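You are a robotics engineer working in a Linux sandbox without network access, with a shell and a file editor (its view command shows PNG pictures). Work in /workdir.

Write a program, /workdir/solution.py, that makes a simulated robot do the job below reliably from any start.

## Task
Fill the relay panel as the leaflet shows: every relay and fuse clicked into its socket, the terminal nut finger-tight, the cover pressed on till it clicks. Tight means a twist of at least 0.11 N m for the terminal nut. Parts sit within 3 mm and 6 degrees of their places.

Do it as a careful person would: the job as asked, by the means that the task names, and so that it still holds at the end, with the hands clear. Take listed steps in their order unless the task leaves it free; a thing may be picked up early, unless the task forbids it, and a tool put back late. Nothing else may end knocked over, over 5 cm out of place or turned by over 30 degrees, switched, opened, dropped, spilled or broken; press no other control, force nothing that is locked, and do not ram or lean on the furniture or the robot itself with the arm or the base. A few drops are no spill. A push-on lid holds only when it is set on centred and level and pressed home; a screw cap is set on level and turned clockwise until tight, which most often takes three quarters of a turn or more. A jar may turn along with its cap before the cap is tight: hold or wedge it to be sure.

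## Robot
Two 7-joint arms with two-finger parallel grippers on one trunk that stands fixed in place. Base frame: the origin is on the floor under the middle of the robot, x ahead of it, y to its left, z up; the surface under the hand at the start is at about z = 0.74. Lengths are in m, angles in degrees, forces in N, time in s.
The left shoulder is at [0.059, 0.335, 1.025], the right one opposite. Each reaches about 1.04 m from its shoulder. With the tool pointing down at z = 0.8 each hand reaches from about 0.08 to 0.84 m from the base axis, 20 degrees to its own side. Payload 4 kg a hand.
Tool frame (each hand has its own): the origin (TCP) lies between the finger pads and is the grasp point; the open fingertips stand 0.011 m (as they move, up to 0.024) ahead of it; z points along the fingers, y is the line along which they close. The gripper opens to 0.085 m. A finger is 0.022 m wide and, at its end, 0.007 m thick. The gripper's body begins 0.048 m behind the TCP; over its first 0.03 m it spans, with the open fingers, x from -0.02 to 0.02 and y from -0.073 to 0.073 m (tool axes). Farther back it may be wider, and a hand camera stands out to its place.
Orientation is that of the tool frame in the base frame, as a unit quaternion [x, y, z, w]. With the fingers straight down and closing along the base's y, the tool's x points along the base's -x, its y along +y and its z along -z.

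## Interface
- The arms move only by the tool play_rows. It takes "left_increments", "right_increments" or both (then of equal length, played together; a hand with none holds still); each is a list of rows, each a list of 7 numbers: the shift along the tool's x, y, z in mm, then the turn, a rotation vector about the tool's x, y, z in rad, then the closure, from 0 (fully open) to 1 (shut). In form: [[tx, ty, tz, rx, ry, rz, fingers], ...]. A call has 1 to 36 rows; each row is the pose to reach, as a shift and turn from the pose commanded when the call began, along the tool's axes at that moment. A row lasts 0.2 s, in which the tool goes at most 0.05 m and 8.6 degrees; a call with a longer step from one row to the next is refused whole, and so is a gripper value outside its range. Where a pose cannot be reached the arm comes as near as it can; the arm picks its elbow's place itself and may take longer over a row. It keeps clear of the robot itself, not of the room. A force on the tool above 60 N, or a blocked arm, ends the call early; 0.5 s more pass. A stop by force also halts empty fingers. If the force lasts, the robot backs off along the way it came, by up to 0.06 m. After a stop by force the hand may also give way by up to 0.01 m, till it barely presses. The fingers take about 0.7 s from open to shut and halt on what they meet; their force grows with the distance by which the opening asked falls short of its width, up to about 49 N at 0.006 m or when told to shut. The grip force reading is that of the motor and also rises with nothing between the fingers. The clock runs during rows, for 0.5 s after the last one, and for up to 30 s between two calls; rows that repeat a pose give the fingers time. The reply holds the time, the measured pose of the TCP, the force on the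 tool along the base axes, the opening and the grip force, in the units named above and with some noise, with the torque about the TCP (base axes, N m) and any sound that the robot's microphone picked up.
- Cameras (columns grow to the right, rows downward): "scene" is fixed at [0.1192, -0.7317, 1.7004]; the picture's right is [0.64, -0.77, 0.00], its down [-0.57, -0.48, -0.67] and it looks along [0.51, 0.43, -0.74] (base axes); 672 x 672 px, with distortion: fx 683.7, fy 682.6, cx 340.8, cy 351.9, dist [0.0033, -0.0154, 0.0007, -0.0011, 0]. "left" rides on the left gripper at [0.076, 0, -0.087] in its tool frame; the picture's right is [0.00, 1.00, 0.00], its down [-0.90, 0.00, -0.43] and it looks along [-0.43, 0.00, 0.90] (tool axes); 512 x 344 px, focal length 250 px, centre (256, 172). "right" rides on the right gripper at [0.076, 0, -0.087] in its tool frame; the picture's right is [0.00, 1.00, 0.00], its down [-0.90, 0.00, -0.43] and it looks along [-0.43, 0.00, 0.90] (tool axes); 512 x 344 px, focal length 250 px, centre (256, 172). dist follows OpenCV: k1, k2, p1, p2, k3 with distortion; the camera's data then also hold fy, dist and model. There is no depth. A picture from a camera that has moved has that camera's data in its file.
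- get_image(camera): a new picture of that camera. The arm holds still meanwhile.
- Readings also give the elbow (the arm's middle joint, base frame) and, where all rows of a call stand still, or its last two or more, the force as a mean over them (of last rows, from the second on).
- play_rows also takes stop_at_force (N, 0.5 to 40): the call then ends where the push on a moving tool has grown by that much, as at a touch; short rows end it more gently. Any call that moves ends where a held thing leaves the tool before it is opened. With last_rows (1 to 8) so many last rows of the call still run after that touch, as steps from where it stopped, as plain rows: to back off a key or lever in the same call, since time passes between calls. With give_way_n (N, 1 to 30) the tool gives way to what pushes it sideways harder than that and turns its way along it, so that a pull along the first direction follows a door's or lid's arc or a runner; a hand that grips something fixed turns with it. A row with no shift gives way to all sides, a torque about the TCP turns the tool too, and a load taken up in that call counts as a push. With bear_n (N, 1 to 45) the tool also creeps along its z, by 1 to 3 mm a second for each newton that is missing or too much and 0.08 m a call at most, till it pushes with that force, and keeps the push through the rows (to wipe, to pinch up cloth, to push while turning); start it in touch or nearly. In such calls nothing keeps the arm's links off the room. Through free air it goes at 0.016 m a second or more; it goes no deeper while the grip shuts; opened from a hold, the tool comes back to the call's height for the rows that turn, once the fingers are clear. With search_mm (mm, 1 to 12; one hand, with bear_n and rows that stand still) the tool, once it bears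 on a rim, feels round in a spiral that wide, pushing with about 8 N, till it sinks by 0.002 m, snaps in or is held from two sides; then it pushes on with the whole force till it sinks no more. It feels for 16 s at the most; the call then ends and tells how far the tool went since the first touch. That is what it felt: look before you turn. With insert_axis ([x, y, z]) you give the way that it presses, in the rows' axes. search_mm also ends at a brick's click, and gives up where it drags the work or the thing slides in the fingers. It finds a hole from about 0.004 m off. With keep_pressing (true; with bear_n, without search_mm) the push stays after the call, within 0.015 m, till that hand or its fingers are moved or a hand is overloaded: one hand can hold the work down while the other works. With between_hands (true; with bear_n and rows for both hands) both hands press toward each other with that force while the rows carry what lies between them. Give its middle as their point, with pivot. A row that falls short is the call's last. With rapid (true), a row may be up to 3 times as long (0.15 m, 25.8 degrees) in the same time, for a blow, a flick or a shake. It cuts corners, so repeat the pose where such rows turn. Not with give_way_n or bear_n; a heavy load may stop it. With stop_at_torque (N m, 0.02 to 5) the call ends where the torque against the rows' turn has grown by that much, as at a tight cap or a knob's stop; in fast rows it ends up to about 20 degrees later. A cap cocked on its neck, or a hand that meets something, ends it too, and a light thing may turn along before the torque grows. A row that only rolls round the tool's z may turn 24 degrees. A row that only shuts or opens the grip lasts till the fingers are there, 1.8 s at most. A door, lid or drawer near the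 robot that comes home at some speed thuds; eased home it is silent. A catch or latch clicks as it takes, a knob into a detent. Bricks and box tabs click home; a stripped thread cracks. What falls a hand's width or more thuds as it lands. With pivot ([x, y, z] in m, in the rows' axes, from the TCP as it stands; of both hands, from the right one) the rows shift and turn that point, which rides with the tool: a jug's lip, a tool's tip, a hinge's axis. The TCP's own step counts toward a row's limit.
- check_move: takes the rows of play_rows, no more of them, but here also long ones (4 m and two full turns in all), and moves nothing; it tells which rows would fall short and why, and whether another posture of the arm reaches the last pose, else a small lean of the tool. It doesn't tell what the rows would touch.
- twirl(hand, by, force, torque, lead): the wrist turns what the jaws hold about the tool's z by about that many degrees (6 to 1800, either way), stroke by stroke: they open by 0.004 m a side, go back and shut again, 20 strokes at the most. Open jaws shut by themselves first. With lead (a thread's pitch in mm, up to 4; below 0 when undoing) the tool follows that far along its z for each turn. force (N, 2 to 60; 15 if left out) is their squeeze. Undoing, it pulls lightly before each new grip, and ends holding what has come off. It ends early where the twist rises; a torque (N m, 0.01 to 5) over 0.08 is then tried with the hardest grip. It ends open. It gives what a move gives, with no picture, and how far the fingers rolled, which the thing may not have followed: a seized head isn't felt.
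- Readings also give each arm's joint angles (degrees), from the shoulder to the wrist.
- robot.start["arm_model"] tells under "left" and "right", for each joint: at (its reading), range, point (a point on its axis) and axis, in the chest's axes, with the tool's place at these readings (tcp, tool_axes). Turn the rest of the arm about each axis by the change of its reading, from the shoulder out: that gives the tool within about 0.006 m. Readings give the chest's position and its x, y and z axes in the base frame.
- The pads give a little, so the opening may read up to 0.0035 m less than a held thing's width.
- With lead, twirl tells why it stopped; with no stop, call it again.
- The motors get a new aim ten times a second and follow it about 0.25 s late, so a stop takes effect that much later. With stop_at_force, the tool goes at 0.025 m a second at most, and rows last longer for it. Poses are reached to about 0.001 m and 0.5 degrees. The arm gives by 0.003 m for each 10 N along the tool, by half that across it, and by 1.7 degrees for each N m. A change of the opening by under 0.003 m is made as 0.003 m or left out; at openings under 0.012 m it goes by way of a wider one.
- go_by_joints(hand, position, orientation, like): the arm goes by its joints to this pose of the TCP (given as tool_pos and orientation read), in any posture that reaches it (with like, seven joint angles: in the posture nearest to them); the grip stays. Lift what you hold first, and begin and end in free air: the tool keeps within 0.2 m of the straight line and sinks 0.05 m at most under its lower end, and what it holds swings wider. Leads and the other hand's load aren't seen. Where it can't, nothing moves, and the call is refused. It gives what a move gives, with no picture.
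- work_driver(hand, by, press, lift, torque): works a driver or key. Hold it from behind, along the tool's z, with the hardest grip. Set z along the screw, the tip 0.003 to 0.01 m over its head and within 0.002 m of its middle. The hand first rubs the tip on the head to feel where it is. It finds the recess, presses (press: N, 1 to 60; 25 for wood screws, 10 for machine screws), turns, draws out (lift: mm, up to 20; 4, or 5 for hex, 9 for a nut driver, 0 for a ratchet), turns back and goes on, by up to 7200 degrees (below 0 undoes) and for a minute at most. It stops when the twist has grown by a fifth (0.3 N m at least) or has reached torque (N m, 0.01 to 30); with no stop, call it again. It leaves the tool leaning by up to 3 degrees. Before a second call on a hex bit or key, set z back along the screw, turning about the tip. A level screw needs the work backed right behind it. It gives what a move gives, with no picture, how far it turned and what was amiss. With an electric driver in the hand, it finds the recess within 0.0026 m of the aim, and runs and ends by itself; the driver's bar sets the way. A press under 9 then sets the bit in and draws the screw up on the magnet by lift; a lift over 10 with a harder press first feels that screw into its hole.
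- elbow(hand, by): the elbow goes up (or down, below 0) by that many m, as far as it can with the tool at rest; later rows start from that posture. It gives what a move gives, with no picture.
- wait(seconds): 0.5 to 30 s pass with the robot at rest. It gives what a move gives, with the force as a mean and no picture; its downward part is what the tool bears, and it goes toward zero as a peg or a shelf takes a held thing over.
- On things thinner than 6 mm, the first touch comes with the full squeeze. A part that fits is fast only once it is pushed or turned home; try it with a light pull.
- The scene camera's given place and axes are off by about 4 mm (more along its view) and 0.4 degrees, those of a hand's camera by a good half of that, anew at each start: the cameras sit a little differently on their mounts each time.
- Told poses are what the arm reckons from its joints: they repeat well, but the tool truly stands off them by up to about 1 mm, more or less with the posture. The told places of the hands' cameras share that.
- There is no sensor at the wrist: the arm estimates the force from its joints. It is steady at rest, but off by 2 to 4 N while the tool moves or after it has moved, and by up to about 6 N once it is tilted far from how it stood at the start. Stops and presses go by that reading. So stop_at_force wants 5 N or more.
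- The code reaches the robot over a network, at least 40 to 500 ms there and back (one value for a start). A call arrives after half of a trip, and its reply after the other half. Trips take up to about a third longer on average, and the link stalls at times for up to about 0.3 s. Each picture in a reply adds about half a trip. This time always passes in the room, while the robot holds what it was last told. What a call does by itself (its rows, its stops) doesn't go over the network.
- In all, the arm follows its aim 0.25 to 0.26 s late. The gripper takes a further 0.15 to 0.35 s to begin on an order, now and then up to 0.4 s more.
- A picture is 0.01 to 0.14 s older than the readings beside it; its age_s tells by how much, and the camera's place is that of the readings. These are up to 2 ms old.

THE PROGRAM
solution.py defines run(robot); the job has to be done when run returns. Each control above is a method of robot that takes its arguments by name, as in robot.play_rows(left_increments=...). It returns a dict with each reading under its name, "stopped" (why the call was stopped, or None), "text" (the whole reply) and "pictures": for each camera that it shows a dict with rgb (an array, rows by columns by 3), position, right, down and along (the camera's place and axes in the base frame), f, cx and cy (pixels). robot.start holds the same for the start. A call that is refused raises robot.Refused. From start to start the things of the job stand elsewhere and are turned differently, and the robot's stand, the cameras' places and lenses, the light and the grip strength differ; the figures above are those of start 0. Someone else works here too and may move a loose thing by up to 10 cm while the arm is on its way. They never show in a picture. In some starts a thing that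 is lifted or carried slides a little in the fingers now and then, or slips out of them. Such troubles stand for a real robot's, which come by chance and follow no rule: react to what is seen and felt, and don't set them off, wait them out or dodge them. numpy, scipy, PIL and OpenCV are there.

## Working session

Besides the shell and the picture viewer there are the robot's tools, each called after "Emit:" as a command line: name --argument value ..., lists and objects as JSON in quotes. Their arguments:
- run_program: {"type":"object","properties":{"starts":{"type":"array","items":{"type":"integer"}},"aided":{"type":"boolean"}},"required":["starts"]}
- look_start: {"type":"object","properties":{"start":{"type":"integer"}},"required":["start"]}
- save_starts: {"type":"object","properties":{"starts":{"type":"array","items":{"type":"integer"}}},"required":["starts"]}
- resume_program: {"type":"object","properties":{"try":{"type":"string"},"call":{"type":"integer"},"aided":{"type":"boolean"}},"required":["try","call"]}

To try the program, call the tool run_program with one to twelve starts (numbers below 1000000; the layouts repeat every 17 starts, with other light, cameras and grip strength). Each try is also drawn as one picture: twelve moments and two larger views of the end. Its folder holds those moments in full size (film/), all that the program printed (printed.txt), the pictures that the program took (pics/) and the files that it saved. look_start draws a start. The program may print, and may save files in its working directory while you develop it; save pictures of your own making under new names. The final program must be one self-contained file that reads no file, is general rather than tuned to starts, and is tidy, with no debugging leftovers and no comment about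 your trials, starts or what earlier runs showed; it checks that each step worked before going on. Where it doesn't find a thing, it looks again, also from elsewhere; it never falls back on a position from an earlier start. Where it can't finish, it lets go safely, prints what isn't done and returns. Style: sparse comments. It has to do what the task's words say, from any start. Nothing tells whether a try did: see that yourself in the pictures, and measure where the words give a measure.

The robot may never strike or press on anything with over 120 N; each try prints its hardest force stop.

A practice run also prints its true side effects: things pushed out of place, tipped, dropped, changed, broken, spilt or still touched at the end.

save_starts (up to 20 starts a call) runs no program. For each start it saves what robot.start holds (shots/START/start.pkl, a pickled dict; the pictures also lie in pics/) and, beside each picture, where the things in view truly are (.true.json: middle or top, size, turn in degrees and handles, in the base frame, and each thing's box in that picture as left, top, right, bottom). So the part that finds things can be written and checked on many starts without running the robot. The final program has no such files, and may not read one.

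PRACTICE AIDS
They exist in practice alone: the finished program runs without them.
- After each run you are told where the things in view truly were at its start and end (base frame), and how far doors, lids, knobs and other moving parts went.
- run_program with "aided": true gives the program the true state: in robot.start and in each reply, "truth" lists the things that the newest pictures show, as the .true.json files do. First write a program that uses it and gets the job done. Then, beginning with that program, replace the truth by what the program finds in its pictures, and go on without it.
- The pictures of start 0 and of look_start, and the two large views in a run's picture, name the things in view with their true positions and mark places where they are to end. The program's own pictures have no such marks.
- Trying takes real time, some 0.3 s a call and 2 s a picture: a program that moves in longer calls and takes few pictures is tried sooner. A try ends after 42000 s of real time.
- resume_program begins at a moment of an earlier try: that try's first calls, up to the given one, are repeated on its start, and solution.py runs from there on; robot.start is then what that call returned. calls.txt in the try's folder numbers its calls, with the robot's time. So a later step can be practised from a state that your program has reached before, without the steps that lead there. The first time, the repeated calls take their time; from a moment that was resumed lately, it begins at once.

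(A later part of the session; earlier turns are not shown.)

```bash
cd /workdir; ls; wc -l src/*.py; cat src/i_steps.py
```

```text
a.txt
b.txt
ba.py
build.py
data
dev.py
e1.py
e2.py
ed.py
exp.py
exp_drop.py
final_v1.py
o.png
pics
rep.sh
replay.py
runs
shots
show.sh
solution.py
src
src_bak1
src_bak2
src_bak3
src_bak4
src_bak5
src_bak6
src_bak7
start0
t.py
t1.py
t2.py
t3.py
t4.py
t5.py
t6.py
v
vw.py
   160 src/a_geometry.py
    94 src/b_arm.py
   134 src/c_rig.py
   350 src/d_view.py
    28 src/dev_survey.py
   285 src/e_things.py
   102 src/explore_base.py
   427 src/f_plan.py
   142 src/g_bench.py
   166 src/h_job.py
   453 src/i_steps.py
   146 src/z_dev.py
  2487 total


# ---------------------------------------------------------------- the job

class Job(Worker):
    def __init__(self, robot):
        super().__init__(robot)
        self.failed, self.dragged, self.brushed = [], [], []
        self.measured = self.doubted = False
        self.cover_place = self.cover_seen = None

    @contextmanager
    def trying(self, T):
        """Notes a grip that went wrong, so that another is chosen next time."""
        try:
            yield
        except Trouble:
            self.failed.append(T)
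            raise

    def reach_for(self, arm, T, name):
        self.rig.move(arm, T @ shift(z=-0.03), 0.02)
        if self.rig.feel(arm, T) > 2.5 * MM:
            raise Trouble(f"the fingers met something on their way to the {name}")

    def close_on(self, arm, part, slack=0.0, least=OPEN):
        """Shuts the fingers on a part, and takes it as the load if the opening fits it or is over the least."""
        self.rig.grip(arm, 0)
        load = replace(part, T=inv(arm.T) @ part.T)
        T = squared(load, arm.width, slack)
        if T is not None:
            arm.load, arm.span = replace(load, T=T), arm.width - slack / 2
        elif arm.width > least:
            arm.load, arm.span = load, least
        else:
            raise Trouble(f"the fingers did not get the {part.name} (opening {arm.width / MM:.0f} mm)")

    def lift(self, arm, way, force=15):
        name = arm.load.name
        if self.rig.feel(arm, shift(*way) @ arm.aim, 5 * MM, force) > 8 * MM:
            self.rig.release(arm, 5 * MM)
            raise Trouble(f"the {name} does not come free")

    def plan(self, part, seat):
        """The best grip on a loose part, or else the way to drag it to where it can be gripped; or None."""
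        arms, bench, solids = self.rig.arms, self.bench, self.bench.solids(part)

        def best_after(pull):
            pulled = replace(part, T=shift(*pull) @ part.T)
            return choose_grip(arms, pulled, seat, solids, self.failed, bearing(bench.panel[:3, 0]))

        def is_good(grip):
            return grip is not None and grip.cost < DRAG_COST

        grip = best_after(np.zeros(3))
        if is_good(grip):
            return grip
        ways = pulls(part, Solids(bench.things(part)), bearing(bench.tray[:3, 0]) if bench.on_tray(part.at) else 0)[:10]
        for way in itertools.chain((way for way in ways if is_good(best_after(way))), ways):
            tried = [level for at, pull, level in self.dragged
                     if np.linalg.norm(part.at - at) < 0.012 and angle(way, pull) < 20]
            levels, pull = [level for level in ("low", "high", "top") if level not in tried], bench.harmless(part, way)
            if pull is not None and (drag := dragging(arms, part, pull, levels, solids, self.failed)):
                return drag
        return grip

    def size_up(self, part, grip, seat):
        """Measures a part from near, and gives the grip that suits it as it lies."""
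        for _ in range(0 if self.bench.blends_in(part) else 3):
            arm, T, before = grip.arm, part.T @ grip.F, part.at
            with self.trying(T):
                self.bench.update(self.look_around(arm, T @ shift(z=-HOVER), before, grip.opening), before)
            if part not in self.bench.loose:
                self.rig.lost = part
                raise Trouble(f"the {part.name} is not where it was seen")
            grip = self.plan(part, seat)
            if grip is None:
                raise Trouble(f"there is no room to grip the {part.name}")
            if grip.arm is arm and np.linalg.norm(part.at - before) < 0.015:
                break
        return grip

    def drag(self, part, grip):
        """Slides a part along with the shut fingertips; it has then to be found anew."""
        rig, arm, T = self.rig, grip.arm, part.T @ grip.F
        self.dragged.append((part.at, grip.pull, grip.purpose))
        if grip.purpose == "top":
            self.reach_for(arm, shift(z=6 * MM) @ T, part.name)
            if rig.feel(arm, shift(z=-6 * MM) @ T, MM, 6) < 1.5 * MM:
                raise Trouble(f"the fingertips did not meet the {part.name}")
            rig.feel(arm, shift(z=-3 * MM) @ arm.aim, MM, 15)
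        else:
            self.reach_for(arm, T, part.name)
        rig.feel(arm, shift(*grip.pull) @ arm.aim, 4 * MM, 12)
        rig.line(arm, shift(*0.015 * UP - 2 * MM * unit(grip.pull)) @ arm.aim, 0.01)
        self.bench.loose.remove(part)
        rig.lost = replace(part, T=shift(*grip.pull * 0.7) @ part.T)

    def take(self, part, grip):
        self.reach_for(grip.arm, part.T @ grip.F, part.name)
        self.close_on(grip.arm, part, least=LEAST_SHARE * grip.width if grip.purpose == "move" else OPEN)
        self.bench.loose.remove(part)
        if self.bench.over_panel(part.at):
            self.lift(grip.arm, 0.04 * UP, 40 if grip.purpose == "seat" else 15)
        else:
            self.lift(grip.arm, 0.02 * (part.T[:3, 2] if part.T[2, 2] > 0.9 else UP))

    def pick(self, part, grip, seat):
        rig, bench = self.rig, self.bench
        grip = self.size_up(part, grip, seat)
        arm, T = grip.arm, part.T @ grip.F
        if bench.over_panel(part.at):
            self.brushed += [other for other in bench.seated if other not in self.brushed
                             and np.linalg.norm(other.at - part.at) < (0.05 if grip.pull is None else 0.07)]
        with self.trying(T):
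            self.go(arm, T @ shift(z=-HOVER))
            rig.grip(arm, grip.opening)
            try:
                with rig.visiting(arm, grip.opening):
                    (self.take if grip.pull is None else self.drag)(part, grip)
            except Trouble:
                rig.lost = part
                bench.update(self.look_around(arm, T @ shift(z=-HOVER - 0.03), part.at, grip.opening), part.at)
                raise
        self.measured = grip.purpose == "seat"
        if grip.purpose == "move":
            self.failed.append(T)
            self.lay_down(arm)
        elif grip.pull is not None and bench.on_tray(part.at):
            self.survey()

    def lay_down(self, arm):
        rig, bench, part = self.rig, self.bench, arm.load
        if part.kind is COVER:
            T = seating(arm, inv(part.T), arm.span, self.cover_place, bench.solids())
        else:
            T = resting(arm, bench.free_spot(), bench.solids())
        if T is None:
            raise Trouble(f"there is no place to put the {part.name} down")
        self.go(arm, shift(z=0.04) @ T)
        with rig.visiting(arm):
            rig.move(arm, shift(z=0.02) @ T, 0.02)
            rig.feel(arm, T, 1.5 * MM, 6)
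            part.T = arm.T @ part.T
            if part.kind is COVER:
                bench.cover = part
            else:
                bench.loose.append(part)
            rig.release(arm, 0.012)

    def locate(self, kind, colour):
        """The loose parts of this sort. It first looks for what has gone astray, and all over the table if need be."""
        bench, lost, self.rig.lost = self.bench, self.rig.lost, None
        if lost and (lost.kind, lost.colour) in bench.missing():
            self.search_near(lost.at)
        self.search_panel()
        if not bench.of_sort(kind, colour):
            self.survey()
            self.search_panel()
        if not bench.of_sort(kind, colour):
            bench.ruled_out = []
            raise Stuck(f"no {Part(kind, colour, None).name} is to be seen")
        return bench.of_sort(kind, colour)

    def fetch(self, kind, colour, seat):
        """Picks up such a part, or else does what brings that nearer."""
        parts = self.locate(kind, colour)
        parts = [part for part in parts if self.bench.over_panel(part.at)] or parts
        if plans := [(grip, part) for part in parts if (grip := self.plan(part, seat))]:
            grip, part = min(plans, key=lambda p: p[0].cost - 2 * p[1].quality)
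            return self.pick(part, grip, seat)
        pairs = [(np.linalg.norm(part.at - other.at), other) for part in parts for other in self.bench.loose]
        for distance, other in sorted(pairs, key=lambda pair: pair[0]):
            if 0 < distance < 0.06 and (grip := self.plan(other, None)):
                return self.pick(other, grip, None)
        self.failed, self.dragged = [], []
        self.bench.loose = [part for part in self.bench.loose if part not in parts]
        raise Stuck(f"the {parts[0].name} cannot be gripped")

    def hand_over(self, giver, seat):
        """The other hand takes the part by its top."""
        rig, taker = self.rig, self.rig.other(giver)

        def choose():
            part = replace(giver.load, T=giver.T @ giver.load.T)
            for margin in (1.8 * MM, MM):
                if grip := taking(taker, part, (giver.T, giver.span), seat, self.bench.solids(), margin):
                    return part, grip, part.T @ grip.F
            raise Trouble(f"the {part.name} cannot be handed over as it is held")

        self.go(giver, presenting(giver, inv(giver.load.T), self.bench.solids()))
        views = [self.look_at_load(giver, giver)]
        part, grip, T = choose()
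        for stand in (T @ shift(-0.045, 0, -0.07), T @ shift(0.02, 0, -0.055)):
            if taker.solve(stand) is not None and self.bench.solids().admit(stand, grip.opening):
                self.travel(taker, stand)
                rig.grip(taker, grip.opening)
                views.append(self.look_at_load(taker, giver))
        self.measure_load(giver, views, (1, 1, 2.5))
        part, grip, T = choose()
        self.travel(taker, T @ shift(z=-0.045))
        rig.grip(taker, grip.opening)
        with rig.visiting(taker, grip.opening):
            self.reach_for(taker, T, part.name)
            self.close_on(taker, part, 4 * MM)
            try:
                rig.release(giver, 0.018)
            finally:
                rig.move(giver, giver.aim @ shift(z=-0.06), 0.02)
            taker.span = taker.width
            self.measure_load(taker, [self.look_at_load(arm, taker) for arm in (giver, taker)], (1, 2, 1.5))
        self.measured = True

    def examine(self, arm):
        """Measures a load that is held by its top; a small one is shown to the other hand's camera as well."""
        other, lookers = self.rig.other(arm), [arm]
        if arm.load.kind is not COVER:
            T, eye = meeting(self.bench.solids(), turn("x", -arm.sign * 45) @ downward((0, 0, 0), 0),
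                             turn("x", arm.sign * 45) @ downward((0, 0, 0), -90 * arm.sign) @ shift(z=-0.065))
            self.go(arm, T)
            self.travel(other, eye)
            self.rig.grip(other, 0.05)
            lookers.append(other)
        self.measure_load(arm, [self.look_at_load(each, arm) for each in lookers], (3, 3, 6))
        self.measured = True

    def line_up(self, arm, place):
        """Hovers with the load over its place on the panel; gives the tool pose at which it sits there."""
        bench, part = self.bench, arm.load
        T = seating(arm, inv(part.T), arm.span, bench.panel @ place, bench.solids())
        self.go(arm, shift(z=0.065 if part.kind is COVER else 0.05) @ T)
        view = self.look_at_load(arm, arm)
        seen = fit_load([view], part, (1, 1, 2), False)[0]
        pixels = [view.project(apply(A, corners(part.kind.body)))[0] for A in (part.T, seen)]
        moved = np.linalg.norm(pixels[1] - pixels[0], axis=1).mean()
        self.note(moved=moved, by=untwist(seen @ inv(part.T)) * (1e3, 1e3, 1e3, 57, 57, 57) if part.kind is COVER else 0)  # dev
        self.doubted = moved > 4.5 and not self.doubted
        if self.doubted:
            self.measured = False
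            raise Trouble(f"the {part.name} has slid in the fingers")
        view.block(part.T, [grown(b, 2 * MM) for b in part.kind.boxes])
        view.told = arm.T @ view.told
        panel, = adjust([view], [PANEL], [bench.panel], (1.5, 1.5, 0, 0, 0, 0.2), (4, 3, 2, 2, 1.5, 1.5))
        return panel @ inv(bench.panel) @ T

    def lower(self, arm, T, least, most):
        """Lowers the load toward its seat till it touches, which has to be between these heights over it."""
        self.rig.move(arm, shift(z=most + 0.01) @ T, 0.02)
        self.rig.move(arm, shift(z=most + MM) @ T, 5 * MM)
        height = self.rig.feel(arm, T, MM, 6)
        if not least <= height < most:
            raise Trouble(f"the {arm.load.name} does not stand right on its place")
        return height

    def press_top(self, arm, part, T, aside=0.0):
        """Presses on a part in its socket with the shut fingertips; tells how high over its seat it then stands."""
        rig, top = self.rig, touching(T, apply(part.T, (aside, 0, part.kind.body[1, 2])))
        rig.grip(arm, 0)
        rig.move(arm, shift(z=0.02) @ top, 0.015)
        if rig.feel(arm, shift(z=-8 * MM) @ top, MM, 6) > 4 * MM:
            rig.shove(arm)
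        return arm.T[2, 3] - top[2, 3]

    def press_in(self, arm, part, T):
        """Presses home a part that sticks in its socket; if it still does not click, it is gripped to be drawn out."""
        rig, opening, above = self.rig, arm.width, arm.aim
        for aside in (0, 6 * MM, -6 * MM):
            self.press_top(arm, part, T, aside)
            if rig.clicked():
                return self.bench.seated.append(part)
        rig.move(arm, above, 0.015)
        rig.grip(arm, opening + 4 * MM)
        rig.lost = part
        self.reach_for(arm, shift(z=2 * MM) @ T, part.name)
        self.close_on(arm, part)
        raise Trouble(f"the {part.name} did not click home")

    def recheck(self):
        """Presses again on seated parts that the fingers may have brushed; one that is not home counts as loose."""
        rig, bench = self.rig, self.bench
        for part in [] if rig.holder() else list(self.brushed):
            solids = bench.solids(part)
            for grip, arm in itertools.product(top_grips(part.kind, (0,)), rig.arms):
                if (T := seating(arm, grip.F, grip.width, part.T, solids)) is not None:
                    self.go(arm, shift(z=0.05) @ T)
                    with rig.visiting(arm):
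                        if not -4 * MM < self.press_top(arm, part, T) < 2 * MM:
                            bench.seated.remove(part)
                            rig.lost = part
                    self.brushed.remove(part)
                    break

    def insert(self, arm, place):
        """Presses a relay or fuse into its socket till it clicks."""
        rig, part = self.rig, replace(arm.load, T=self.bench.panel @ place)
        T = self.line_up(arm, place)
        self.measured, rig.sounds = False, ""
        with rig.visiting(arm):
            self.lower(arm, T, 0, 0.0145)
            rig.wiggle_in(arm)
            entered = arm.T[2, 3] - T[2, 3] < 7 * MM
            if entered and not rig.clicked():
                rig.shove(arm)
            if rig.clicked():
                self.bench.seated.append(part)
            elif not (entered and rig.holds_fast(arm)):
                raise Trouble(f"the {part.name} did not go into its socket")
            rig.release(arm, 7 * MM if part.kind is FUSE else 4 * MM)
            rig.move(arm, shift(z=T[2, 3] + 0.035 - arm.aim[2, 3]) @ arm.aim, 0.015)
            if part not in self.bench.seated:
                self.press_in(arm, part, T)

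    def screw_on(self, arm, place):
        """Sets the nut on its stud and turns it tight, in eighths of a turn since fuses stand next to it."""
        rig, part = self.rig, arm.load
        T = self.line_up(arm, place)
        self.measured = False
        with rig.visiting(arm):
            height = self.lower(arm, T, 4 * MM, 0.013)
            start, arm.load = arm.aim.copy(), None

            def stroke(depth, degrees):
                rig.move(arm, start @ shift(z=np.clip(depth, 0, height)) @ turn("z", max(0, -degrees)))
                return rig.twirl(arm, degrees)

            depth, tight = 0.0, 0
            while tight < 2 and depth < height + 3 * MM:
                tight = tight + 1 if stroke(depth, 45) else 0
                depth += LEAD / 8
            self.note(height=height, depth=depth)  # dev
            if tight < 2 or depth < height - 2.5 * MM:
                for back in np.arange(min(depth, height), -MM, -LEAD / 8):
                    stroke(back, -45)
                self.close_on(arm, replace(part, T=arm.T @ part.T))
                self.lift(arm, 0.02 * UP)
                raise Trouble("the nut did not run down its thread")
            self.bench.seated.append(replace(part, T=self.bench.panel @ place))
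            rig.move(arm, shift(z=0.03) @ arm.aim, 0.015)

    def fetch_cover(self, seat):
        """Takes the cover by its handle; from too far away it is first drawn nearer."""
        rig, bench = self.rig, self.bench
        lost, rig.lost = rig.lost, None
        self.cover_seen = lost if lost and lost.kind is COVER else self.cover_seen
        if bench.cover is None and self.cover_seen:
            with suppress(Trouble):
                self.search_cover(self.cover_seen)
        if bench.cover is None:
            self.survey()
        for looked in (False, True):
            cover = bench.cover
            grip = cover and cover_grip(rig.arms, cover, seat, bench.solids(cover))
            if grip is None:
                bench.cover = None
                raise Stuck("the cover is out of sight or out of reach")
            arm, T, self.cover_seen = grip.arm, cover.T @ grip.F, replace(cover)
            if not looked:
                views = self.look_around(arm, T @ shift(z=-0.1), cover.at, grip.opening, cover)
                if not bench.update_cover(views):
                    raise Trouble("the cover is not where it was seen")
        self.go(arm, T @ shift(z=-0.05))
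        rig.grip(arm, grip.opening)
        with rig.visiting(arm, grip.opening):
            self.reach_for(arm, T, "cover")
            if grip.purpose == "seat":
                self.close_on(arm, cover)
                bench.cover, self.measured = None, True
                if self.cover_place is None:
                    self.cover_place = cover.T
                self.lift(arm, 0.04 * UP)
            else:
                rig.grip(arm, 0.022)
                rig.feel(arm, shift(*0.08 * unit((STATION - cover.at) * (1, 0.2, 0))) @ T, 5 * MM, 12)
                cover.T = arm.T @ inv(grip.F)
                rig.grip(arm, grip.opening)
                rig.move(arm, shift(z=0.04) @ arm.aim, 0.01)

    def press_on(self, arm, place):
        """Sets the cover on the panel and presses it home."""
        rig, part = self.rig, arm.load
        T = self.line_up(arm, place)
        rig.sounds = ""
        with rig.visiting(arm):
            if self.lower(arm, T, 0, 0.02) > 4.5 * MM:
                rig.wiggle_in(arm)
            for _ in range(2):
                if not rig.clicked() and arm.T[2, 3] - T[2, 3] < 5 * MM:
                    rig.shove(arm)
            if not rig.clicked():
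                raise Trouble("the cover did not click home")
            self.bench.seated.append(replace(part, T=self.bench.panel @ place))
            rig.release(arm, 0.03)

    def fit(self, kind, colour, place):
        """Takes such a part step by step to its place on the panel, unless too much goes wrong."""
        rig, bench, count, setbacks = self.rig, self.bench, len(self.bench.seated), 0
        seat = bench.panel @ place
        for _ in range(16):
            arm = rig.holder()
            try:
                if arm is None:
                    setbacks = 0
                    self.fetch_cover(seat) if kind is COVER else self.fetch(kind, colour, seat)
                elif setbacks > 5:
                    rig.lost = replace(arm.load, T=arm.T @ arm.load.T)
                    rig.release(arm, 5 * MM)
                elif setbacks > 2 or (arm.load.kind, arm.load.colour) != (kind, colour):
                    self.lay_down(arm)
                elif seating(arm, inv(arm.load.T), arm.span, seat, bench.solids()) is not None:
                    if not self.measured:
                        self.examine(arm)
                    else:
                        {NUT: self.screw_on, COVER: self.press_on}.get(kind, self.insert)(arm, place)
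                elif kind in (NUT, COVER) or angle(arm.load.T[:3, 2], -UP) < 60:
                    self.lay_down(arm)
                else:
                    self.hand_over(arm, seat)
            except Trouble as trouble:
                print(f"Setback: {trouble}.")
                setbacks += 1
                if isinstance(trouble, Stuck):
                    return
            if len(bench.seated) > count:
                return

    def insist(self, action, *arguments):
        for _ in range(3):
            try:
                return action(*arguments)
            except Trouble as trouble:
                print(f"Setback: {trouble}.")

    def work(self):
        self.insist(self.survey)
        for count in range(1, len(STEPS) + 1) if self.bench.panel is not None else ():
            for _ in range(3):
                for item in self.bench.undone(STEPS[:count]):
                    self.fit(*item)
                    self.insist(self.recheck)
            if self.bench.undone(STEPS[:count]):
                break
        self.insist(lambda: self.rig.holder() and self.lay_down(self.rig.holder()))
        for arm in self.rig.arms:
            self.insist(self.park, arm)
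        undone = [Part(kind, colour, None).name for kind, colour, _ in self.bench.undone(STEPS)]
        if undone:
            print(f"Not done: {', '.join(undone)}.")
        else:
            print("All parts are in, the nut is tight and the cover is on.")


def run(robot):
    Job(robot).work()
```

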